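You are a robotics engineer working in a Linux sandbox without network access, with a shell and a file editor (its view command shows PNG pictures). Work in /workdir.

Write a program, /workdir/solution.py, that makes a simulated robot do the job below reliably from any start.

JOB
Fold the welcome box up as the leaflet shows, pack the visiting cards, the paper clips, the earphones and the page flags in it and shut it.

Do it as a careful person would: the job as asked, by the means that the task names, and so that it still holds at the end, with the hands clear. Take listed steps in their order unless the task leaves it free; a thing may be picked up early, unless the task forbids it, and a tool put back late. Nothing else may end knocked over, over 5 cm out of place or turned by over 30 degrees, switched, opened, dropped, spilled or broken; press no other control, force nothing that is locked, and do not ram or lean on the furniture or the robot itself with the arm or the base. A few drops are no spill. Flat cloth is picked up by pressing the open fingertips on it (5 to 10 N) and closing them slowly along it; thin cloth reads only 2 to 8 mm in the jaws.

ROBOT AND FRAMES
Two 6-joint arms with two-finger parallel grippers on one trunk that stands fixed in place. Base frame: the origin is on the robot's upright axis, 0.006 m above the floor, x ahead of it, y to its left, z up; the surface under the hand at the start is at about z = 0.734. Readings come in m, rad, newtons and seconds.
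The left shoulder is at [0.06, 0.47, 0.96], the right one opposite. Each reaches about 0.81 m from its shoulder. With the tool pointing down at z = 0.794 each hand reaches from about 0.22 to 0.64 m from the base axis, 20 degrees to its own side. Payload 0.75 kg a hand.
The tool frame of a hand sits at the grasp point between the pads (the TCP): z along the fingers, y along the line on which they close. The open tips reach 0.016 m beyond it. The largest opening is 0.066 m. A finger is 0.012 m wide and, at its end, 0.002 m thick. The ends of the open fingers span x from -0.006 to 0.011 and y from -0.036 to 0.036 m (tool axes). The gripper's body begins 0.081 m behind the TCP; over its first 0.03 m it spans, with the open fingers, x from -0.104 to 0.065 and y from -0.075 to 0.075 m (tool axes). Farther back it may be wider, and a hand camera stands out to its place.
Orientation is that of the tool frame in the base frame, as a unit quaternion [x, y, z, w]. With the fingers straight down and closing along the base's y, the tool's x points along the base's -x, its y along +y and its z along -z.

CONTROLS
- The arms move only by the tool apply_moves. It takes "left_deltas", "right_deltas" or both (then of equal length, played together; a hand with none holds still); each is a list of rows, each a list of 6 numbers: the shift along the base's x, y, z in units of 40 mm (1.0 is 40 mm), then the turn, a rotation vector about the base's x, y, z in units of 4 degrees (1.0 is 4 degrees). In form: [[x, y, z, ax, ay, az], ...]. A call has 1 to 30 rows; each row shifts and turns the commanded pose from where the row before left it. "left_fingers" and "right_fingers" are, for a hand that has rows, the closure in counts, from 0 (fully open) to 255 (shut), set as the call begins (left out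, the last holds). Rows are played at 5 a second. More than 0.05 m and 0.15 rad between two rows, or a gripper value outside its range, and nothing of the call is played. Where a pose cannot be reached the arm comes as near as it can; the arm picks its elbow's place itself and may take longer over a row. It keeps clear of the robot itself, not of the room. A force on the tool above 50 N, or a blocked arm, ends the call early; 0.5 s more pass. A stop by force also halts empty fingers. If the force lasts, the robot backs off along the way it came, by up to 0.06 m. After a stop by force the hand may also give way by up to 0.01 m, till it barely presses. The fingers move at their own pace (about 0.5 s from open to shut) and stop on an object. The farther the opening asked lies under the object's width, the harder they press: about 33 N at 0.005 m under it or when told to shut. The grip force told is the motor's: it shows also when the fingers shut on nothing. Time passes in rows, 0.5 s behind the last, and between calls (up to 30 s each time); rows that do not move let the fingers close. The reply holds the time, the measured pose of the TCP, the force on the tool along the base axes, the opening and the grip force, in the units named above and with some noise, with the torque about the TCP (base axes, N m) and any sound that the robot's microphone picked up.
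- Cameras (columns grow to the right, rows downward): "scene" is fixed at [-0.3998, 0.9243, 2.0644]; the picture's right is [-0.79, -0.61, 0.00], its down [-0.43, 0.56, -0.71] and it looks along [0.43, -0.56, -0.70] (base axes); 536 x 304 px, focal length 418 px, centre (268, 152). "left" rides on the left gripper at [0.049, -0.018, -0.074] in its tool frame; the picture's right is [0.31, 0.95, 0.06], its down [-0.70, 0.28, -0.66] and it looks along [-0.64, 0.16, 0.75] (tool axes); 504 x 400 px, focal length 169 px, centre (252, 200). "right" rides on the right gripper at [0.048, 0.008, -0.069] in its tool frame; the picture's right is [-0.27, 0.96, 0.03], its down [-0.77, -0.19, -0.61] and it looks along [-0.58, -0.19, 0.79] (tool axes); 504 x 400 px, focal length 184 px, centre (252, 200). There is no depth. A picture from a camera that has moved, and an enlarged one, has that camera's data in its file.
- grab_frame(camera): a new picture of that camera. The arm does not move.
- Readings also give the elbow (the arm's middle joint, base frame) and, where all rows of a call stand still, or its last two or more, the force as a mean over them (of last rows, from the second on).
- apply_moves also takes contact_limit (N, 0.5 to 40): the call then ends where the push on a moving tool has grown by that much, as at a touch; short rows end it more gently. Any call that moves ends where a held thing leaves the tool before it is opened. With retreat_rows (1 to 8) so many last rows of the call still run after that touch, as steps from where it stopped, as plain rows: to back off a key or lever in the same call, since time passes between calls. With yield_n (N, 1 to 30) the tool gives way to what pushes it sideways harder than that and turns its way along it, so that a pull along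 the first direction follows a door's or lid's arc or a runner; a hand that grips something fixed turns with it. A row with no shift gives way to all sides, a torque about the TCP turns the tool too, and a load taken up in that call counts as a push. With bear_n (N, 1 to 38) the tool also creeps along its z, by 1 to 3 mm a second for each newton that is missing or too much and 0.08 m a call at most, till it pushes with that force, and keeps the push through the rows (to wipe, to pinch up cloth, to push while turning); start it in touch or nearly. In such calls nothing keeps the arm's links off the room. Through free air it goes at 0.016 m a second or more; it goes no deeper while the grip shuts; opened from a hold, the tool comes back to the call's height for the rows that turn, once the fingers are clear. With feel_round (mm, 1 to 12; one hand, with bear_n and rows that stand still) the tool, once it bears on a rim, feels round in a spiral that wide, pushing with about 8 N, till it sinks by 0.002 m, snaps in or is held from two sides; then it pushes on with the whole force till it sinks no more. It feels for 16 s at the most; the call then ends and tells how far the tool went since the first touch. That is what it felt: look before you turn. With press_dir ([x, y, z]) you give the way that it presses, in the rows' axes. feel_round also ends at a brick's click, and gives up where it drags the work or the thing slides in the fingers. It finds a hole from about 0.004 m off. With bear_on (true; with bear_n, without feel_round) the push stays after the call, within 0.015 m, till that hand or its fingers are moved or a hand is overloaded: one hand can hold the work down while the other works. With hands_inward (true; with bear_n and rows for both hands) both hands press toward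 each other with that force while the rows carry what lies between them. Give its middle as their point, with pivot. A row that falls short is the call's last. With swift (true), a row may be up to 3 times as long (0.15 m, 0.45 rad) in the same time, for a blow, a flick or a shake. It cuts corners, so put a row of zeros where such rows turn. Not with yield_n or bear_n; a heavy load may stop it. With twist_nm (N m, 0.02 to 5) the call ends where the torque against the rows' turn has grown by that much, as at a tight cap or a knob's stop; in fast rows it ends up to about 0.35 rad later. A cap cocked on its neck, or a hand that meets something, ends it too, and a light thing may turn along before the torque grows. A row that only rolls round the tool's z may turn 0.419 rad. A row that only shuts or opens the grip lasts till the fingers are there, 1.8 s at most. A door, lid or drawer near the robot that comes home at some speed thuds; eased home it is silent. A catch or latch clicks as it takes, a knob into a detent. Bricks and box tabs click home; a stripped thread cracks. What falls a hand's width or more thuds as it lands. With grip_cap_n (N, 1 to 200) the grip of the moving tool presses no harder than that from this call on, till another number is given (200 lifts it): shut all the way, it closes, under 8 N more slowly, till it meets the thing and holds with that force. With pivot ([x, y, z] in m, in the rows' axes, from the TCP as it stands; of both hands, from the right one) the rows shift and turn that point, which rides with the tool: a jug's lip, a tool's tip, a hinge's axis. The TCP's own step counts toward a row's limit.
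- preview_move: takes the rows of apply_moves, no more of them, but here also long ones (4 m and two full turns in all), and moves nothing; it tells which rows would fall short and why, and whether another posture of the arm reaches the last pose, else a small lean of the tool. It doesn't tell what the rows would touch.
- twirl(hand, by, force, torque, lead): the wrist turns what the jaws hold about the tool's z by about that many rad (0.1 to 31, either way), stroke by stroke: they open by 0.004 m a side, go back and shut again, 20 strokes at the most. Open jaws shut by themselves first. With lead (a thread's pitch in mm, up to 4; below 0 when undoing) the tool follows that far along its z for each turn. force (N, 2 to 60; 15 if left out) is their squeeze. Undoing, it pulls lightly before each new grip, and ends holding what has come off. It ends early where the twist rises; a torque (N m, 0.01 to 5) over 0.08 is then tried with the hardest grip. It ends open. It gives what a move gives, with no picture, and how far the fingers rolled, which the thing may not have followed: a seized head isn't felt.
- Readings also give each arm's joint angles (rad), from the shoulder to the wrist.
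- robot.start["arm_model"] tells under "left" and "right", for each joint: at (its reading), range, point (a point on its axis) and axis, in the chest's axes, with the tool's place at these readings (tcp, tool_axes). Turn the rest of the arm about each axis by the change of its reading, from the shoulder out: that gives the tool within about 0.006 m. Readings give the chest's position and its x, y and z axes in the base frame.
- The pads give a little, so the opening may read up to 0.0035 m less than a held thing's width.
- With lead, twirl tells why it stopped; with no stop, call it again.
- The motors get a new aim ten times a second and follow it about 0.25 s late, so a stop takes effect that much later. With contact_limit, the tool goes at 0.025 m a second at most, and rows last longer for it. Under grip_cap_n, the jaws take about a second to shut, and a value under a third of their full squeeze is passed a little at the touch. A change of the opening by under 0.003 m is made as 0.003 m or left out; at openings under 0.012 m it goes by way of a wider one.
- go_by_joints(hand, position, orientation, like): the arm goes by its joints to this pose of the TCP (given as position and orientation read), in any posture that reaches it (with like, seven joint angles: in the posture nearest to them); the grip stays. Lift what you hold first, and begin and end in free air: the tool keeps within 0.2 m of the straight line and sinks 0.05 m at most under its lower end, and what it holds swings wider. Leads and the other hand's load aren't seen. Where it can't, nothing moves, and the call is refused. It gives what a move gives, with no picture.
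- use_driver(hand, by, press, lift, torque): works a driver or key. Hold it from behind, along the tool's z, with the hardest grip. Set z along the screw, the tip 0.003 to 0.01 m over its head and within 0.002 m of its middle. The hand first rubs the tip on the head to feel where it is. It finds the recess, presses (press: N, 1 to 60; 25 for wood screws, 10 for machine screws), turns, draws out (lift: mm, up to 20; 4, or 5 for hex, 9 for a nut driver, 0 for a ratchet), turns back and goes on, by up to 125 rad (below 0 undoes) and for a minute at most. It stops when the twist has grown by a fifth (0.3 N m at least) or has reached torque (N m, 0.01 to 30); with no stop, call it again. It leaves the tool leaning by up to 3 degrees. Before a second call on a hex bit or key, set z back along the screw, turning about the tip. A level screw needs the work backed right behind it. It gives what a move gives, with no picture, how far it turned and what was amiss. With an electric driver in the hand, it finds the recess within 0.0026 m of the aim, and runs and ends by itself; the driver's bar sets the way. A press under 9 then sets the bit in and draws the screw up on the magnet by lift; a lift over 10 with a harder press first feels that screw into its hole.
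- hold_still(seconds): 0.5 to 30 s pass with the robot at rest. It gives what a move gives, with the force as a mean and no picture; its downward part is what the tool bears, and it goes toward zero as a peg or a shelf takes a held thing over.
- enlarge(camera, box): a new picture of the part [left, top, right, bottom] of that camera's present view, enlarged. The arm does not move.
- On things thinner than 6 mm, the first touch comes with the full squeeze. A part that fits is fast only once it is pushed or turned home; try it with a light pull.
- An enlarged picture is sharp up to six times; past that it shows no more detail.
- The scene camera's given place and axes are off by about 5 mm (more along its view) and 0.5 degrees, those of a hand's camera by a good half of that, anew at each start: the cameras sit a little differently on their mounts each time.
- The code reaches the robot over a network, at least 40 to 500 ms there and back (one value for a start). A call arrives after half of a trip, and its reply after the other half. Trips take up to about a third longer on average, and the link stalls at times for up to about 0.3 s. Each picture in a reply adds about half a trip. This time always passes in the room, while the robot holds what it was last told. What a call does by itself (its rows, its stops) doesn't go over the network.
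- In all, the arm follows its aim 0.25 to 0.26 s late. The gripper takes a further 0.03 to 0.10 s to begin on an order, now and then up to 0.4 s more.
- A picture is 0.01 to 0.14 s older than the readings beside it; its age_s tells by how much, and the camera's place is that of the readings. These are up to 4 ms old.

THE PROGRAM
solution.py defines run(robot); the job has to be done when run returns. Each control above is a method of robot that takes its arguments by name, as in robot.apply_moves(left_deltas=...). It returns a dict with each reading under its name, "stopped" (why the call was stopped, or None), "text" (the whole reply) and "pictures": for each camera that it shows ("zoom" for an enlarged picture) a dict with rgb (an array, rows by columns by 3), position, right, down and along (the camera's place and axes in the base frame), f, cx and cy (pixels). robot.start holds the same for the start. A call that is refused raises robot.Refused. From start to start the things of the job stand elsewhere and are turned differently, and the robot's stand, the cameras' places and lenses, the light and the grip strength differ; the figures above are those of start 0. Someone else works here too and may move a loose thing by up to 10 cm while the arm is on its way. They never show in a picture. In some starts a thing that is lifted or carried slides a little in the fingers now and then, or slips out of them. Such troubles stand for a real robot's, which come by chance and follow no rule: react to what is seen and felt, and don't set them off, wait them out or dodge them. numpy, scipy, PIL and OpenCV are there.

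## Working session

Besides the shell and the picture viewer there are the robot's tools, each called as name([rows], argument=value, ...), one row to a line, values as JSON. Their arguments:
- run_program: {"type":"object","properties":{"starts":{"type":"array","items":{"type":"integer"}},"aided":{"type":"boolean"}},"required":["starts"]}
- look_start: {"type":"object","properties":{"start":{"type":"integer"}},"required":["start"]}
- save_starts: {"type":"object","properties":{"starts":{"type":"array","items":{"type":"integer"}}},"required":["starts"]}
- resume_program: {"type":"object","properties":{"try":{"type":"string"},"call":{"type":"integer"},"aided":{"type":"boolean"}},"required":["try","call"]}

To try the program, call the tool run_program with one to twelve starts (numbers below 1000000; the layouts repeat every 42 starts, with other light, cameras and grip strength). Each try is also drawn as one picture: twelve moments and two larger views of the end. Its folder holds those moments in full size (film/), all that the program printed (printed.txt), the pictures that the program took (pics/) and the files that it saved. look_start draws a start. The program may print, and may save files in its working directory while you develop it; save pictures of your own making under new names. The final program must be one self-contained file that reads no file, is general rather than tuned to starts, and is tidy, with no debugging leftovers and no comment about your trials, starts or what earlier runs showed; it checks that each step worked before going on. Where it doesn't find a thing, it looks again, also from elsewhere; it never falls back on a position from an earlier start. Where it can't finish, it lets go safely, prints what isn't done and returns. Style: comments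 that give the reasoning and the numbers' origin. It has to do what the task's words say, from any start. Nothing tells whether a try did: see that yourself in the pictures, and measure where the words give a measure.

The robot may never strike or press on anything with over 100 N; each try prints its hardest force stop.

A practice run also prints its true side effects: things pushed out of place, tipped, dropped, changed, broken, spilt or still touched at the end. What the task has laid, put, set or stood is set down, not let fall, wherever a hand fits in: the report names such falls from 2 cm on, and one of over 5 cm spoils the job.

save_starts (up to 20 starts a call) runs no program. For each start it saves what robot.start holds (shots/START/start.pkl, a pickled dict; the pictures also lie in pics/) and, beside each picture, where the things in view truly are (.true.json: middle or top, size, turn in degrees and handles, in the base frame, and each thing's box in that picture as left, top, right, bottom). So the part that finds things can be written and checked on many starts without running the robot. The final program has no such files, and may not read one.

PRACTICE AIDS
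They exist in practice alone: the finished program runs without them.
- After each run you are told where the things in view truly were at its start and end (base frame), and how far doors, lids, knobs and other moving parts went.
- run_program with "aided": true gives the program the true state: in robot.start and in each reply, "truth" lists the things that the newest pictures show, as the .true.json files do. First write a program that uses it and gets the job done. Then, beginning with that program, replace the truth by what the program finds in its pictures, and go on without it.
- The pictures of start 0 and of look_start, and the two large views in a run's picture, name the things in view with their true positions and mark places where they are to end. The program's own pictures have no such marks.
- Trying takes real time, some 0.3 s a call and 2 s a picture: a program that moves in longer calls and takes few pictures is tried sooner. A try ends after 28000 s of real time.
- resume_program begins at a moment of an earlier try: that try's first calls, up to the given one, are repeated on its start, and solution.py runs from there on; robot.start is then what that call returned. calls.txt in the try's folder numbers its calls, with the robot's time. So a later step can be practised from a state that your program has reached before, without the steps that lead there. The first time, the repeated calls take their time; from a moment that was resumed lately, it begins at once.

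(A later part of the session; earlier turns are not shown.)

run_program(starts=[9,11,0,2,15,17,18,19], aided=true)

```text
start 9: the program ran to its end; ended at 2068 s after 942 calls; force stops 0; side effects: none; picture: runs/077_start9/film.png
truly, at the start (base frame, m): welcome box middle [0.395, -0.166, 0.749], turned 6.0 degrees; visiting cards middle [0.421, -0.461, 0.758], turned -68.0 degrees; welcome box inside top [0.394, -0.164, 0.751], turned 6.0 degrees; paper clips middle [0.576, 0.308, 0.758], turned -98.0 degrees; earphones middle [0.499, -0.384, 0.759], turned -160.0 degrees; page flags middle [0.289, 0.272, 0.757], turned 147.0 degrees; welcome box inner wall middle [0.411, -0.326, 0.749], turned to 0.0 degrees (shut 90.0, open 0.0); welcome box wall top middle [0.408, -0.299, 0.749], turned to -0.0 degrees (shut 90.0, open 0.0); welcome box right front ear middle [0.516, -0.261, 0.749], turned to -0.0 degrees (shut 90.0, open 0.0); welcome box front wall middle [0.405, -0.271, 0.749], turned to -0.0 degrees (shut 90.0, open 0.0); welcome box lid middle [0.374, 0.041, 0.749], turned to 0.0 degrees (shut 90.0, open 0.0); welcome box lid flap middle [0.364, 0.136, 0.749], turned to 0.0 degrees (shut 90.0, open 0.0); welcome box left lid wing middle [0.273, 0.033, 0.749], turned to 0.0 degrees (shut 90.0, open 0.0); welcome box right side middle [0.505, -0.154, 0.749], turned to 0.0 degrees (shut 90.0, open 0.0); welcome box left front ear middle [0.295, -0.284, 0.749], turned to -0.0 degrees (shut 90.0, open 0.0); welcome box right lid wing middle [0.474, 0.054, 0.749], turned to 0.0 degrees (shut 90.0, open 0.0)
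truly, at the end (base frame, m): welcome box middle [0.409, 0.0, 0.749], turned -1.0 degrees; visiting cards middle [0.433, -0.025, 0.761], turned 0.0 degrees; welcome box inside top [0.409, 0.002, 0.751], turned -1.0 degrees; paper clips middle [0.445, 0.046, 0.761], turned 179.0 degrees; earphones middle [0.377, 0.043, 0.762], turned 179.0 degrees; page flags middle [0.364, -0.025, 0.76], turned 89.0 degrees; fuse module middle [0.424, 0.485, 0.766], turned -109.0 degrees; fuse block middle [0.279, 0.469, 0.758], turned -69.0 degrees; mains module middle [0.556, 0.482, 0.766], turned -125.0 degrees; end block middle [0.361, 0.625, 0.762], turned -41.0 degrees; welcome box wall top middle [0.408, -0.078, 0.798], turned to 89.6 degrees (shut 90.0, open 0.0); mains module middle [0.529, 0.663, 0.766], turned -105.0 degrees; welcome box back wall middle [0.41, 0.082, 0.774], turned to 90.3 degrees (shut 90.0, open 0.0); welcome box front wall middle [0.408, -0.082, 0.774], turned to 89.4 degrees (shut 90.0, open 0.0); welcome box left back ear middle [0.351, 0.079, 0.774], turned to 89.8 degrees (shut 90.0, open 0.0); welcome box inner wall middle [0.408, -0.074, 0.774], turned to 89.6 degrees (shut 90.0, open 0.0)
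truly, parts that move: welcome box inner wall turns from 90 (shut) to 0 (open) degrees: 0 at the start, 0 to 110.7 on the way, 89.6 at the end; welcome box wall top turns from 90 (shut) to 0 (open) degrees: -0 at the start, -0 to 97.8 on the way, 89.6 at the end; welcome box right front ear turns from 90 (shut) to 0 (open) degrees: -0 at the start, -18.6 to 148 on the way, 89.6 at the end; welcome box front wall turns from 90 (shut) to 0 (open) degrees: -0 at the start, -0 to 94.6 on the way, 89.4 at the end; welcome box lid turns from 90 (shut) to 0 (open) degrees: 0 at the start, -1.2 to 91.7 on the way, 91.7 at the end; welcome box lid flap turns from 90 (shut) to 0 (open) degrees: 0 at the start, 0 to 120.7 on the way, 88.6 at the end; welcome box left lid wing turns from 90 (shut) to 0 (open) degrees: 0 at the start, 0 to 157 on the way, 94 at the end; welcome box right side turns from 90 (shut) to 0 (open) degrees: 0 at the start, 0 to 132.6 on the way, 89.4 at the end
The box is folded, packed and shut.

start 11: the program ran to its end; ended at 1462 s after 654 calls; force stops 0; side effects: gift buds is still touched; picture: runs/077_start11/film.png
truly, at the start (base frame, m): welcome box middle [0.458, -0.044, 0.746], turned 17.0 degrees; visiting cards middle [0.626, -0.353, 0.755], turned -135.0 degrees; welcome box inside top [0.457, -0.043, 0.748], turned 17.0 degrees; paper clips middle [0.492, -0.399, 0.755], turned -81.0 degrees; earphones middle [0.604, 0.266, 0.756], turned -107.0 degrees; page flags middle [0.545, 0.406, 0.754], turned 123.0 degrees; welcome box left lid wing middle [0.299, 0.127, 0.746], turned to 0.0 degrees (shut 90.0, open 0.0); welcome box lid middle [0.396, 0.154, 0.746], turned to -0.0 degrees (shut 90.0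, open 0.0); welcome box left back ear middle [0.321, 0.024, 0.746], turned to 0.0 degrees (shut 90.0, open 0.0); welcome box back wall middle [0.426, 0.057, 0.746], turned to -0.0 degrees (shut 90.0, open 0.0); welcome box lid flap middle [0.368, 0.246, 0.746], turned to 0.0 degrees (shut 90.0, open 0.0); welcome box left front ear middle [0.384, -0.18, 0.746], turned to -0.0 degrees (shut 90.0, open 0.0); welcome box right lid wing middle [0.492, 0.187, 0.746], turned to 0.0 degrees (shut 90.0, open 0.0); welcome box left side middle [0.352, -0.077, 0.746], turned to -0.0 degrees (shut 90.0, open 0.0); welcome box wall top middle [0.498, -0.172, 0.746], turned to -0.0 degrees (shut 90.0, open 0.0); welcome box front wall middle [0.489, -0.146, 0.746], turned to -0.0 degrees (shut 90.0, open 0.0)
truly, at the end (base frame, m): welcome box middle [0.408, -0.002, 0.746], turned 0.0 degrees; visiting cards middle [0.626, -0.353, 0.755], turned -135.0 degrees; welcome box inside top [0.408, -0.001, 0.748], turned 0.0 degrees; paper clips middle [0.492, -0.399, 0.755], turned -81.0 degrees; earphones middle [0.602, 0.266, 0.756], turned -106.0 degrees; page flags middle [0.545, 0.406, 0.754], turned 123.0 degrees; welcome box right lid wing middle [0.489, 0.164, 0.845], turned to 93.3 degrees (shut 90.0, open 0.0); welcome box lid middle [0.408, 0.174, 0.829], turned to -0.1 degrees (shut 90.0, open 0.0); welcome box right back ear middle [0.467, 0.076, 0.771], turned to 90.0 degrees (shut 90.0, open 0.0); welcome box lid flap middle [0.408, 0.224, 0.898], turned to 71.5 degrees (shut 90.0, open 0.0); welcome box back wall middle [0.408, 0.098, 0.763], turned to 41.3 degrees (shut 90.0, open 0.0); welcome box right side middle [0.495, -0.002, 0.771], turned to 89.4 degrees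 (shut 90.0, open 0.0); fuse module middle [0.486, 0.537, 0.763], turned -82.0 degrees; welcome box left lid wing middle [0.326, 0.164, 0.845], turned to 90.6 degrees (shut 90.0, open 0.0); welcome box left back ear middle [0.348, 0.078, 0.771], turned to 86.0 degrees (shut 90.0, open 0.0); welcome box wall top middle [0.408, -0.081, 0.795], turned to 89.3 degrees (shut 90.0, open 0.0)
truly, parts that move: welcome box left lid wing turns from 90 (shut) to 0 (open) degrees: 0 at the start, -0.4 to 151.6 on the way, 90.6 at the end; welcome box lid turns from 90 (shut) to 0 (open) degrees: -0 at the start, -1.2 to 13.6 on the way, -0.1 at the end; welcome box left back ear turns from 90 (shut) to 0 (open) degrees: 0 at the start, 0 to 144 on the way, 86 at the end; welcome box back wall turns from 90 (shut) to 0 (open) degrees: -0 at the start, -1.2 to 90.5 on the way, 41.3 at the end; welcome box lid flap turns from 90 (shut) to 0 (open) degrees: 0 at the start, 0 to 121.2 on the way, 71.5 at the end; welcome box left front ear turns from 90 (shut) to 0 (open) degrees: -0 at the start, -22.4 to 145.1 on the way, 89.6 at the end; welcome box right lid wing turns from 90 (shut) to 0 (open) degrees: 0 at the start, 0 to 155.9 on the way, 93.3 at the end; welcome box left side turns from 90 (shut) to 0 (open) degrees: -0 at the start, -1 to 133 on the way, 89.2 at the end
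CRASH 654 TypeError("unsupported operand type(s) for -: 'float' and 'NoneType'")

start 0: the program ran to its end; ended at 2304 s after 954 calls; force stops 0; side effects: none; picture: runs/077_start0/film.png
truly, at the start (base frame, m): welcome box middle [0.337, -0.112, 0.735], turned -9.0 degrees; visiting cards middle [0.523, 0.282, 0.744], turned 97.0 degrees; welcome box inside top [0.337, -0.11, 0.736], turned -9.0 degrees; paper clips middle [0.379, 0.316, 0.743], turned -16.0 degrees; earphones middle [0.54, -0.362, 0.744], turned 134.0 degrees; page flags middle [0.365, -0.359, 0.743], turned -128.0 degrees; welcome box lid middle [0.371, 0.093, 0.735], turned to 0.0 degrees (shut 90.0, open 0.0); welcome box left lid wing middle [0.272, 0.112, 0.735], turned to 0.0 degrees (shut 90.0, open 0.0); welcome box lid flap middle [0.387, 0.188, 0.735], turned to 0.0 degrees (shut 90.0, open 0.0); welcome box back wall middle [0.354, -0.007, 0.735], turned to -0.0 degrees (shut 90.0, open 0.0); welcome box left back ear middle [0.245, 0.011, 0.735], turned to 0.0 degrees (shut 90.0, open 0.0); welcome box right lid wing middle [0.471, 0.079, 0.735], turned to 0.0 degrees (shut 90.0, open 0.0); welcome box right back ear middle [0.464, -0.026, 0.735], turned to 0.0 degrees (shut 90.0, open 0.0); welcome box left side middle [0.227, -0.093, 0.735], turned to -0.0 degrees (shut 90.0, open 0.0); welcome box right front ear middle [0.429, -0.236, 0.735], turned to -0.0 degrees (shut 90.0, open 0.0); welcome box inner wall middle [0.31, -0.271, 0.735], turned to 0.0 degrees (shut 90.0, open 0.0)
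truly, at the end (base frame, m): welcome box middle [0.406, 0.0, 0.735], turned 0.0 degrees; visiting cards middle [0.437, 0.039, 0.747], turned 0.0 degrees; welcome box inside top [0.406, 0.002, 0.736], turned 0.0 degrees; paper clips middle [0.365, -0.03, 0.746], turned 180.0 degrees; earphones middle [0.437, -0.027, 0.747], turned -180.0 degrees; page flags middle [0.357, 0.041, 0.746], turned 90.0 degrees; fuse block middle [0.35, 0.465, 0.743], turned -39.0 degrees; fuse module middle [0.452, 0.533, 0.751], turned -136.0 degrees; mains module middle [0.596, 0.487, 0.751], turned -62.0 degrees; end block middle [0.402, 0.654, 0.749], turned -145.0 degrees; welcome box wall top middle [0.406, -0.078, 0.784], turned to 90.1 degrees (shut 90.0, open 0.0); welcome box front wall middle [0.406, -0.082, 0.76], turned to 89.4 degrees (shut 90.0, open 0.0); welcome box back wall middle [0.406, 0.083, 0.76], turned to 87.3 degrees (shut 90.0, open 0.0); welcome box inner wall middle [0.406, -0.074, 0.76], turned to 89.1 degrees (shut 90.0, open 0.0); welcome box left back ear middle [0.347, 0.079, 0.76], turned to 89.4 degrees (shut 90.0, open 0.0); mains module middle [0.627, 0.614, 0.751], turned -122.0 degrees
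truly, parts that move: welcome box lid turns from 90 (shut) to 0 (open) degrees: 0 at the start, -1 to 91.3 on the way, 91.3 at the end; welcome box left lid wing turns from 90 (shut) to 0 (open) degrees: 0 at the start, 0 to 151.4 on the way, 90.5 at the end; welcome box lid flap turns from 90 (shut) to 0 (open) degrees: 0 at the start, 0 to 122.9 on the way, 88.1 at the end; welcome box back wall turns from 90 (shut) to 0 (open) degrees: -0 at the start, -1.1 to 90.6 on the way, 87.3 at the end; welcome box left back ear turns from 90 (shut) to 0 (open) degrees: 0 at the start, 0 to 147.9 on the way, 89.4 at the end; welcome box right lid wing turns from 90 (shut) to 0 (open) degrees: 0 at the start, 0 to 155.4 on the way, 93 at the end; welcome box right back ear turns from 90 (shut) to 0 (open) degrees: 0 at the start, 0 to 148.9 on the way, 89.7 at the end; welcome box left side turns from 90 (shut) to 0 (open) degrees: -0 at the start, -0 to 130.5 on the way, 89.4 at the end
The box is folded, packed and shut.

start 2: the program ran to its end; ended at 2033 s after 899 calls; force stops 0; side effects: none; picture: runs/077_start2/film.png
truly, at the start (base frame, m): welcome box middle [0.438, -0.068, 0.74], turned 163.0 degrees; visiting cards middle [0.3, -0.51, 0.749], turned -170.0 degrees; welcome box inside top [0.437, -0.069, 0.741], turned 163.0 degrees; paper clips middle [0.506, -0.385, 0.748], turned 129.0 degrees; earphones middle [0.575, 0.241, 0.749], turned -27.0 degrees; page flags middle [0.601, 0.379, 0.747], turned -44.0 degrees; welcome box right front ear middle [0.364, 0.068, 0.74], turned to -0.0 degrees (shut 90.0, open 0.0); welcome box right side middle [0.332, -0.034, 0.74], turned to 0.0 degrees (shut 90.0, open 0.0); welcome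 box lid middle [0.376, -0.265, 0.74], turned to 0.0 degrees (shut 90.0, open 0.0); welcome box left lid wing middle [0.471, -0.299, 0.74], turned to 0.0 degrees (shut 90.0, open 0.0); welcome box front wall middle [0.47, 0.034, 0.74], turned to -0.0 degrees (shut 90.0, open 0.0); welcome box wall top middle [0.478, 0.06, 0.74], turned to -0.0 degrees (shut 90.0, open 0.0); welcome box back wall middle [0.406, -0.169, 0.74], turned to -0.0 degrees (shut 90.0, open 0.0); welcome box inner wall middle [0.486, 0.087, 0.74], turned to 0.0 degrees (shut 90.0, open 0.0); welcome box left back ear middle [0.512, -0.202, 0.74], turned to 0.0 degrees (shut 90.0, open 0.0); welcome box lid flap middle [0.347, -0.357, 0.74], turned to 0.0 degrees (shut 90.0, open 0.0)
truly, at the end (base frame, m): welcome box inside top [0.406, 0.007, 0.741], turned 180.0 degrees; fuse carrier middle [0.399, 0.501, 0.759], turned -58.0 degrees; fuse block middle [0.399, 0.501, 0.748], turned -58.0 degrees; fuse module middle [0.495, 0.511, 0.756], turned -121.0 degrees; mains module middle [0.607, 0.497, 0.756], turned -74.0 degrees; welcome box wall top middle [0.407, 0.087, 0.789], turned to 86.0 degrees (shut 90.0, open 0.0); welcome box front wall middle [0.407, 0.09, 0.765], turned to 89.4 degrees (shut 90.0, open 0.0); welcome box inner wall middle [0.407, 0.083, 0.765], turned to 93.2 degrees (shut 90.0, open 0.0); welcome box lid flap middle [0.407, 0.079, 0.767], turned to 86.4 degrees (shut 90.0, open 0.0); welcome box back wall middle [0.405, -0.074, 0.765], turned to 87.5 degrees (shut 90.0, open 0.0); welcome box leaflet middle [0.698, -0.162, 0.871], turned -95.0 degrees; welcome box lid middle [0.406, 0.001, 0.788], turned to 93.3 degrees (shut 90.0, open 0.0); welcome box right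 side middle [0.32, 0.009, 0.765], turned to 90.7 degrees (shut 90.0, open 0.0)
truly, parts that move: welcome box right front ear turns from 90 (shut) to 0 (open) degrees: -0 at the start, -9.3 to 143.1 on the way, 89.6 at the end; welcome box right side turns from 90 (shut) to 0 (open) degrees: 0 at the start, 0 to 131.8 on the way, 90.7 at the end; welcome box lid turns from 90 (shut) to 0 (open) degrees: 0 at the start, -1 to 93.3 on the way, 93.3 at the end; welcome box left lid wing turns from 90 (shut) to 0 (open) degrees: 0 at the start, 0 to 151.9 on the way, 90.8 at the end; welcome box front wall turns from 90 (shut) to 0 (open) degrees: -0 at the start, -0 to 94.2 on the way, 89.4 at the end; welcome box wall top turns from 90 (shut) to 0 (open) degrees: -0 at the start, -0.1 to 98.5 on the way, 86 at the end; welcome box back wall turns from 90 (shut) to 0 (open) degrees: -0 at the start, -1.4 to 90.6 on the way, 87.5 at the end; welcome box inner wall turns from 90 (shut) to 0 (open) degrees: 0 at the start, -0.5 to 110.8 on the way, 93.2 at the end
The box is folded, packed and shut.

start 15: the program ran to its end; ended at 1968 s after 891 calls; force stops 0; side effects: none; picture: runs/077_start15/film.png
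truly, at the start (base frame, m): welcome box middle [0.346, -0.058, 0.735], turned 31.0 degrees; visiting cards middle [0.613, 0.375, 0.744], turned 28.0 degrees; welcome box inside top [0.345, -0.057, 0.736], turned 31.0 degrees; paper clips middle [0.389, -0.35, 0.743], turned 6.0 degrees; earphones middle [0.463, 0.251, 0.744], turned 163.0 degrees; page flags middle [0.525, -0.511, 0.742], turned 63.0 degrees; welcome box inner wall middle [0.429, -0.197, 0.735], turned to -0.0 degrees (shut 90.0, open 0.0); welcome box wall top middle [0.415, -0.174, 0.735], turned to -0.0 degrees (shut 90.0, open 0.0); welcome box front wall middle [0.401, -0.15, 0.735], turned to -0.0 degrees (shut 90.0, open 0.0); welcome box left front ear middle [0.306, -0.207, 0.735], turned to -0.0 degrees (shut 90.0, open 0.0); welcome box right front ear middle [0.497, -0.094, 0.735], turned to -0.0 degrees (shut 90.0, open 0.0); welcome box left side middle [0.251, -0.115, 0.735], turned to 0.0 degrees (shut 90.0, open 0.0); welcome box right back ear middle [0.387, 0.089, 0.735], turned to 0.0 degrees (shut 90.0, open 0.0); welcome box back wall middle [0.292, 0.033, 0.735], turned to -0.0 degrees (shut 90.0, open 0.0); welcome box right side middle [0.442, -0.002, 0.735], turned to -0.0 degrees (shut 90.0, open 0.0); welcome box right lid wing middle [0.325, 0.174, 0.735], turned to 0.0 degrees (shut 90.0, open 0.0)
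truly, at the end (base frame, m): welcome box middle [0.409, -0.009, 0.735], turned 1.0 degrees; visiting cards middle [0.434, -0.03, 0.747], turned 0.0 degrees; welcome box inside top [0.409, -0.007, 0.736], turned 1.0 degrees; earphones middle [0.445, 0.035, 0.747], turned 1.0 degrees; page flags middle [0.366, -0.032, 0.745], turned 91.0 degrees; fuse block middle [0.351, 0.488, 0.743], turned -124.0 degrees; end block middle [0.319, 0.581, 0.747], turned -106.0 degrees; mains module middle [0.614, 0.53, 0.751], turned -62.0 degrees; welcome box wall top middle [0.41, -0.087, 0.784], turned to 86.4 degrees (shut 90.0, open 0.0); mains module middle [0.563, 0.638, 0.751], turned -94.0 degrees; welcome box front wall middle [0.41, -0.09, 0.759], turned to 89.4 degrees (shut 90.0, open 0.0); welcome box inner wall middle [0.41, -0.083, 0.76], turned to 92.8 degrees (shut 90.0, open 0.0); welcome box back wall middle [0.408, 0.073, 0.759], turned to 90.2 degrees (shut 90.0, open 0.0); welcome box right back ear middle [0.468, 0.071, 0.76], turned to 89.7 degrees (shut 90.0, open 0.0); welcome box leaflet middle [0.679, -0.103, 0.866], turned -90.0 degrees; welcome box lid middle [0.409, -0.004, 0.782], turned to 91.2 degrees (shut 90.0, open 0.0)
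truly, parts that move: welcome box inner wall turns from 90 (shut) to 0 (open) degrees: -0 at the start, -0 to 111.2 on the way, 92.8 at the end; welcome box wall top turns from 90 (shut) to 0 (open) degrees: -0 at the start, -0 to 91.1 on the way, 86.4 at the end; welcome box front wall turns from 90 (shut) to 0 (open) degrees: -0 at the start, -0 to 94.5 on the way, 89.4 at the end; welcome box left front ear turns from 90 (shut) to 0 (open) degrees: -0 at the start, -11.4 to 145 on the way, 89.6 at the end; welcome box right front ear turns from 90 (shut) to 0 (open) degrees: -0 at the start, -9 to 144.2 on the way, 89.6 at the end; welcome box left side turns from 90 (shut) to 0 (open) degrees: 0 at the start, 0 to 129.6 on the way, 89.3 at the end; welcome box right back ear turns from 90 (shut) to 0 (open) degrees: 0 at the start, 0 to 145.8 on the way, 89.7 at the end; welcome box back wall turns from 90 (shut) to 0 (open) degrees: -0 at the start, -0.3 to 90.5 on the way, 90.2 at the end
The box is folded, packed and shut.

start 17: the program ran to its end; ended at 2038 s after 931 calls; force stops 0; side effects: none; picture: runs/077_start17/film.png
truly, at the start (base frame, m): welcome box middle [0.405, -0.099, 0.736], turned -7.0 degrees; visiting cards middle [0.421, 0.385, 0.744], turned 160.0 degrees; welcome box inside top [0.405, -0.097, 0.737], turned -7.0 degrees; paper clips middle [0.38, -0.476, 0.744], turned 5.0 degrees; earphones middle [0.605, 0.213, 0.746], turned -177.0 degrees; page flags middle [0.648, -0.395, 0.743], turned -139.0 degrees; welcome box inner wall middle [0.384, -0.259, 0.736], turned to 0.0 degrees (shut 90.0, open 0.0); welcome box wall top middle [0.388, -0.232, 0.736], turned to -0.0 degrees (shut 90.0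, open 0.0); welcome box front wall middle [0.391, -0.204, 0.736], turned to -0.0 degrees (shut 90.0, open 0.0); welcome box left front ear middle [0.281, -0.191, 0.736], turned to -0.0 degrees (shut 90.0, open 0.0); welcome box left back ear middle [0.308, 0.02, 0.736], turned to 0.0 degrees (shut 90.0, open 0.0); welcome box left lid wing middle [0.332, 0.123, 0.736], turned to 0.0 degrees (shut 90.0, open 0.0); welcome box right front ear middle [0.501, -0.22, 0.736], turned to -0.0 degrees (shut 90.0, open 0.0); welcome box back wall middle [0.419, 0.006, 0.736], turned to -0.0 degrees (shut 90.0, open 0.0); welcome box lid middle [0.431, 0.107, 0.736], turned to 0.0 degrees (shut 90.0, open 0.0); welcome box left side middle [0.295, -0.085, 0.736], turned to 0.0 degrees (shut 90.0, open 0.0)
truly, at the end (base frame, m): welcome box middle [0.4, -0.005, 0.736], turned -1.0 degrees; visiting cards middle [0.38, -0.022, 0.747], turned -1.0 degrees; welcome box inside top [0.4, -0.004, 0.737], turned -1.0 degrees; paper clips middle [0.365, 0.041, 0.747], turned 179.0 degrees; page flags middle [0.45, -0.029, 0.746], turned -91.0 degrees; fuse carrier middle [0.393, 0.477, 0.755], turned -100.0 degrees; fuse block middle [0.393, 0.477, 0.744], turned -100.0 degrees; fuse module middle [0.525, 0.447, 0.752], turned -84.0 degrees; end block middle [0.388, 0.596, 0.75], turned -85.0 degrees; mains module middle [0.627, 0.481, 0.752], turned -80.0 degrees; welcome box wall top middle [0.398, -0.084, 0.785], turned to 88.5 degrees (shut 90.0, open 0.0); welcome box front wall middle [0.398, -0.087, 0.76], turned to 89.4 degrees (shut 90.0, open 0.0); welcome box inner wall middle [0.398, -0.08, 0.761], turned to 90.7 degrees (shut 90.0, open 0.0); welcome box lid flap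 middle [0.398, -0.075, 0.765], turned to 87.2 degrees (shut 90.0, open 0.0); welcome box back wall middle [0.401, 0.077, 0.76], turned to 87.4 degrees (shut 90.0, open 0.0); mains module middle [0.639, 0.592, 0.752], turned -60.0 degrees
truly, parts that move: welcome box inner wall turns from 90 (shut) to 0 (open) degrees: 0 at the start, -0.2 to 117.2 on the way, 90.7 at the end; welcome box wall top turns from 90 (shut) to 0 (open) degrees: -0 at the start, -0 to 97.9 on the way, 88.5 at the end; welcome box front wall turns from 90 (shut) to 0 (open) degrees: -0 at the start, -0 to 95 on the way, 89.4 at the end; welcome box left front ear turns from 90 (shut) to 0 (open) degrees: -0 at the start, -11.5 to 145.5 on the way, 89.6 at the end; welcome box left back ear turns from 90 (shut) to 0 (open) degrees: 0 at the start, 0 to 150.8 on the way, 89.8 at the end; welcome box left lid wing turns from 90 (shut) to 0 (open) degrees: 0 at the start, 0 to 145.2 on the way, 87.8 at the end; welcome box right front ear turns from 90 (shut) to 0 (open) degrees: -0 at the start, -2.5 to 144.1 on the way, 89.6 at the end; welcome box back wall turns from 90 (shut) to 0 (open) degrees: -0 at the start, -0.7 to 90.6 on the way, 87.4 at the end
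The box is folded, packed and shut.

start 18: the program ran to its end; ended at 1766 s after 798 calls; force stops 0; side effects: none; picture: runs/077_start18/film.png
truly, at the start (base frame, m): welcome box middle [0.464, -0.153, 0.736], turned 11.0 degrees; visiting cards middle [0.482, 0.301, 0.744], turned -64.0 degrees; welcome box inside top [0.464, -0.152, 0.738], turned 11.0 degrees; paper clips middle [0.638, -0.398, 0.745], turned -58.0 degrees; earphones middle [0.315, -0.327, 0.746], turned 71.0 degrees; page flags middle [0.605, 0.203, 0.744], turned 134.0 degrees; welcome box left front ear middle [0.376, -0.28, 0.736], turned to -0.0 degrees (shut 90.0, open 0.0); welcome box left side middle [0.355, -0.175, 0.736], turned to 0.0 degrees (shut 90.0, open 0.0); welcome box front wall middle [0.485, -0.258, 0.736], turned to -0.0 degrees (shut 90.0, open 0.0); welcome box wall top middle [0.491, -0.285, 0.736], turned to -0.0 degrees (shut 90.0, open 0.0); welcome box left lid wing middle [0.325, 0.033, 0.736], turned to 0.0 degrees (shut 90.0, open 0.0); welcome box inner wall middle [0.496, -0.312, 0.736], turned to 0.0 degrees (shut 90.0, open 0.0); welcome box lid middle [0.424, 0.05, 0.736], turned to 0.0 degrees (shut 90.0, open 0.0); welcome box lid flap middle [0.406, 0.144, 0.736], turned to 0.0 degrees (shut 90.0, open 0.0); welcome box left back ear middle [0.335, -0.071, 0.736], turned to 0.0 degrees (shut 90.0, open 0.0); welcome box back wall middle [0.444, -0.049, 0.736], turned to -0.0 degrees (shut 90.0, open 0.0)
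truly, at the end (base frame, m): welcome box middle [0.407, -0.001, 0.736], turned 0.0 degrees; visiting cards middle [0.381, 0.029, 0.747], turned 0.0 degrees; welcome box inside top [0.407, 0.0, 0.738], turned 0.0 degrees; paper clips middle [0.638, -0.398, 0.745], turned -58.0 degrees; earphones middle [0.315, -0.327, 0.746], turned 71.0 degrees; page flags middle [0.607, 0.205, 0.744], turned 134.0 degrees; welcome box lid flap middle [0.407, 0.224, 0.888], turned to 71.3 degrees (shut 90.0, open 0.0); fuse block middle [0.435, 0.411, 0.745], turned -154.0 degrees; fuse module middle [0.519, 0.451, 0.753], turned -83.0 degrees; welcome box lid middle [0.407, 0.175, 0.819], turned to -0.1 degrees (shut 90.0, open 0.0); welcome box left lid wing middle [0.326, 0.165, 0.836], turned to 91.4 degrees (shut 90.0, open 0.0); welcome box right lid wing middle [0.488, 0.165, 0.836], turned to 94.8 degrees (shut 90.0, open 0.0); end block middle [0.419, 0.599, 0.749], turned -140.0 degrees; mains module middle [0.581, 0.521, 0.753], turned -106.0 degrees; welcome box back wall middle [0.407, 0.099, 0.753], turned to 41.3 degrees (shut 90.0, open 0.0); mains module middle [0.678, 0.467, 0.753], turned -160.0 degrees
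truly, parts that move: welcome box left front ear turns from 90 (shut) to 0 (open) degrees: -0 at the start, -17.4 to 144.5 on the way, 89.6 at the end; welcome box left side turns from 90 (shut) to 0 (open) degrees: 0 at the start, 0 to 133.8 on the way, 89.2 at the end; welcome box front wall turns from 90 (shut) to 0 (open) degrees: -0 at the start, -0 to 93.9 on the way, 89.4 at the end; welcome box wall top turns from 90 (shut) to 0 (open) degrees: -0 at the start, -0 to 91.8 on the way, 87.1 at the end; welcome box left lid wing turns from 90 (shut) to 0 (open) degrees: 0 at the start, 0 to 152.7 on the way, 91.4 at the end; welcome box inner wall turns from 90 (shut) to 0 (open) degrees: 0 at the start, -1.4 to 111.9 on the way, 92.1 at the end; welcome box lid turns from 90 (shut) to 0 (open) degrees: 0 at the start, -1.2 to 13.5 on the way, -0.1 at the end; welcome box lid flap turns from 90 (shut) to 0 (open) degrees: 0 at the start, 0 to 120.8 on the way, 71.3 at the end
Trouble: the left arm cannot reach that far
Trouble: the left arm cannot reach that far
Trouble: the left arm cannot reach that far
Not done: pack the four things; shut the lid

start 19: the program ran to its end; ended at 2124 s after 934 calls; force stops 0; side effects: none; picture: runs/077_start19/film.png
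truly, at the start (base frame, m): welcome box middle [0.408, -0.098, 0.745], turned 0.0 degrees; visiting cards middle [0.356, 0.389, 0.753], turned 127.0 degrees; welcome box inside top [0.408, -0.096, 0.746], turned 0.0 degrees; paper clips middle [0.615, 0.197, 0.753], turned 124.0 degrees; earphones middle [0.484, -0.493, 0.754], turned 171.0 degrees; page flags middle [0.516, -0.289, 0.753], turned 170.0 degrees; welcome box front wall middle [0.408, -0.204, 0.745], turned to -0.0 degrees (shut 90.0, open 0.0); welcome box wall top middle [0.407, -0.232, 0.745], turned to -0.0 degrees (shut 90.0, open 0.0); welcome box left front ear middle [0.297, -0.205, 0.745], turned to -0.0 degrees (shut 90.0, open 0.0); welcome box inner wall middle [0.407, -0.26, 0.745], turned to 0.0 degrees (shut 90.0, open 0.0); welcome box left side middle [0.297, -0.098, 0.745], turned to 0.0 degrees (shut 90.0, open 0.0); welcome box right front ear middle [0.519, -0.206, 0.745], turned to -0.0 degrees (shut 90.0, open 0.0); welcome box left lid wing middle [0.308, 0.113, 0.745], turned to 0.0 degrees (shut 90.0, open 0.0); welcome box lid middle [0.409, 0.109, 0.745], turned to 0.0 degrees (shut 90.0, open 0.0); welcome box right side middle [0.519, -0.099, 0.745], turned to 0.0 degrees (shut 90.0, open 0.0); welcome box lid flap middle [0.41, 0.206, 0.745], turned to 0.0 degrees (shut 90.0, open 0.0)
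truly, at the end (base frame, m): welcome box middle [0.411, -0.008, 0.745], turned 0.0 degrees; visiting cards middle [0.435, 0.03, 0.756], turned -180.0 degrees; welcome box inside top [0.411, -0.006, 0.746], turned 0.0 degrees; paper clips middle [0.375, -0.037, 0.756], turned 180.0 degrees; earphones middle [0.443, -0.033, 0.757], turned 0.0 degrees; page flags middle [0.359, 0.03, 0.756], turned -90.0 degrees; fuse module middle [0.448, 0.519, 0.761], turned -59.0 degrees; fuse carrier middle [0.351, 0.537, 0.764], turned -133.0 degrees; fuse block middle [0.351, 0.537, 0.753], turned -133.0 degrees; mains module middle [0.544, 0.503, 0.761], turned -132.0 degrees; end block middle [0.409, 0.637, 0.758], turned -79.0 degrees; welcome box wall top middle [0.411, -0.086, 0.794], turned to 90.0 degrees (shut 90.0, open 0.0); welcome box front wall middle [0.411, -0.09, 0.769], turned to 89.4 degrees (shut 90.0, open 0.0); welcome box inner wall middle [0.411, -0.083, 0.77], turned to 89.2 degrees (shut 90.0, open 0.0); welcome box back wall middle [0.41, 0.075, 0.769], turned to 87.4 degrees (shut 90.0, open 0.0); welcome box lid flap middle [0.411, -0.078, 0.773], turned to 86.9 degrees (shut 90.0, open 0.0)
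truly, parts that move: welcome box front wall turns from 90 (shut) to 0 (open) degrees: -0 at the start, -0 to 94.7 on the way, 89.4 at the end; welcome box wall top turns from 90 (shut) to 0 (open) degrees: -0 at the start, -0 to 98.9 on the way, 90 at the end; welcome box left front ear turns from 90 (shut) to 0 (open) degrees: -0 at the start, -13.2 to 143.3 on the way, 89.6 at the end; welcome box inner wall turns from 90 (shut) to 0 (open) degrees: 0 at the start, 0 to 110.9 on the way, 89.2 at the end; welcome box left side turns from 90 (shut) to 0 (open) degrees: 0 at the start, 0 to 132.1 on the way, 89.4 at the end; welcome box right front ear turns from 90 (shut) to 0 (open) degrees: -0 at the start, -12.5 to 144.4 on the way, 89.6 at the end; welcome box left lid wing turns from 90 (shut) to 0 (open) degrees: 0 at the start, 0 to 154.4 on the way, 92.3 at the end; welcome box lid turns from 90 (shut) to 0 (open) degrees: 0 at the start, -1.8 to 92.7 on the way, 92.7 at the end
Trouble: the left arm cannot reach that far
The box is folded, packed and shut.
```

```bash
cd /workdir && wc -l src/*.py && tail -40 runs/077_start11/log.txt | cut -c1-220
```

```text
  429 src/a_motion.py
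  351 src/b_vision.py
  123 src/c_eyes.py
  683 src/d_fold.py
  234 src/e_pack.py
    4 src/f_main.py
 1824 total
  File "solution.py", line 1912, in _set
    _set0(self, point, axes, force); s = self.rig.robot; q = self.q_aim
    ~~~~~^^^^^^^^^^^^^^^^^^^^^^^^^^
  File "solution.py", line 243, in set_aim
    raise Trouble('the %s arm cannot reach that far' % self.name)
<run_path>.Trouble: the left arm cannot reach that far

During handling of the above exception, another exception occurred:

Traceback (most recent call last):
  File "solution.py", line 1965, in run
    try: experiment(job)
         ~~~~~~~~~~^^^^^
  File "solution.py", line 2010, in experiment
    job.do()
    ~~~~~~^^
  File "solution.py", line 1583, in do
    while steps and self.attempt(steps[0][1]):
                    ~~~~~~~~~~~~^^^^^^^^^^^^^
  File "solution.py", line 1570, in attempt
    step()
    ~~~~^^
  File "solution.py", line 1465, in pack
    packer.put_in(packer.empty[0])
    ~~~~~~~~~~~~~^^^^^^^^^^^^^^^^^
  File "solution.py", line 1801, in put_in
    self.move(slot.name, [self.goal_in(slot, PACKS[slot.name])], way)
    ~~~~~~~~~^^^^^^^^^^^^^^^^^^^^^^^^^^^^^^^^^^^^^^^^^^^^^^^^^^^^^^^^
  File "solution.py", line 1735, in move
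    if self.carry(arm, pack.size[1], over, down, lambda: way and self.eyes.glance(arm)):
       ~~~~~~~~~~^^^^^^^^^^^^^^^^^^^^^^^^^^^^^^^^^^^^^^^^^^^^^^^^^^^^^^^^^^^^^^^^^^^^^^
  File "solution.py", line 1711, in carry
    arm.swing(aim.axes, aim.point, PADS)
    ~~~~~~~~~^^^^^^^^^^^^^^^^^^^^^^^^^^^
  File "solution.py", line 259, in swing
    postures = [Posture(self.side, q) for q in np.linspace(joint_angles(self.side, self.tcp, self.axes), goal, 5)[[1, 2, 3, 4, 4, 4]]]
                                               ~~~~~~~~~~~^^^^^^^^^^^^^^^^^^^^^^^^^^^^^^^^^^^^^^^^^^^^^^^^^^^^^^^
TypeError: unsupported operand type(s) for -: 'float' and 'NoneType'
```

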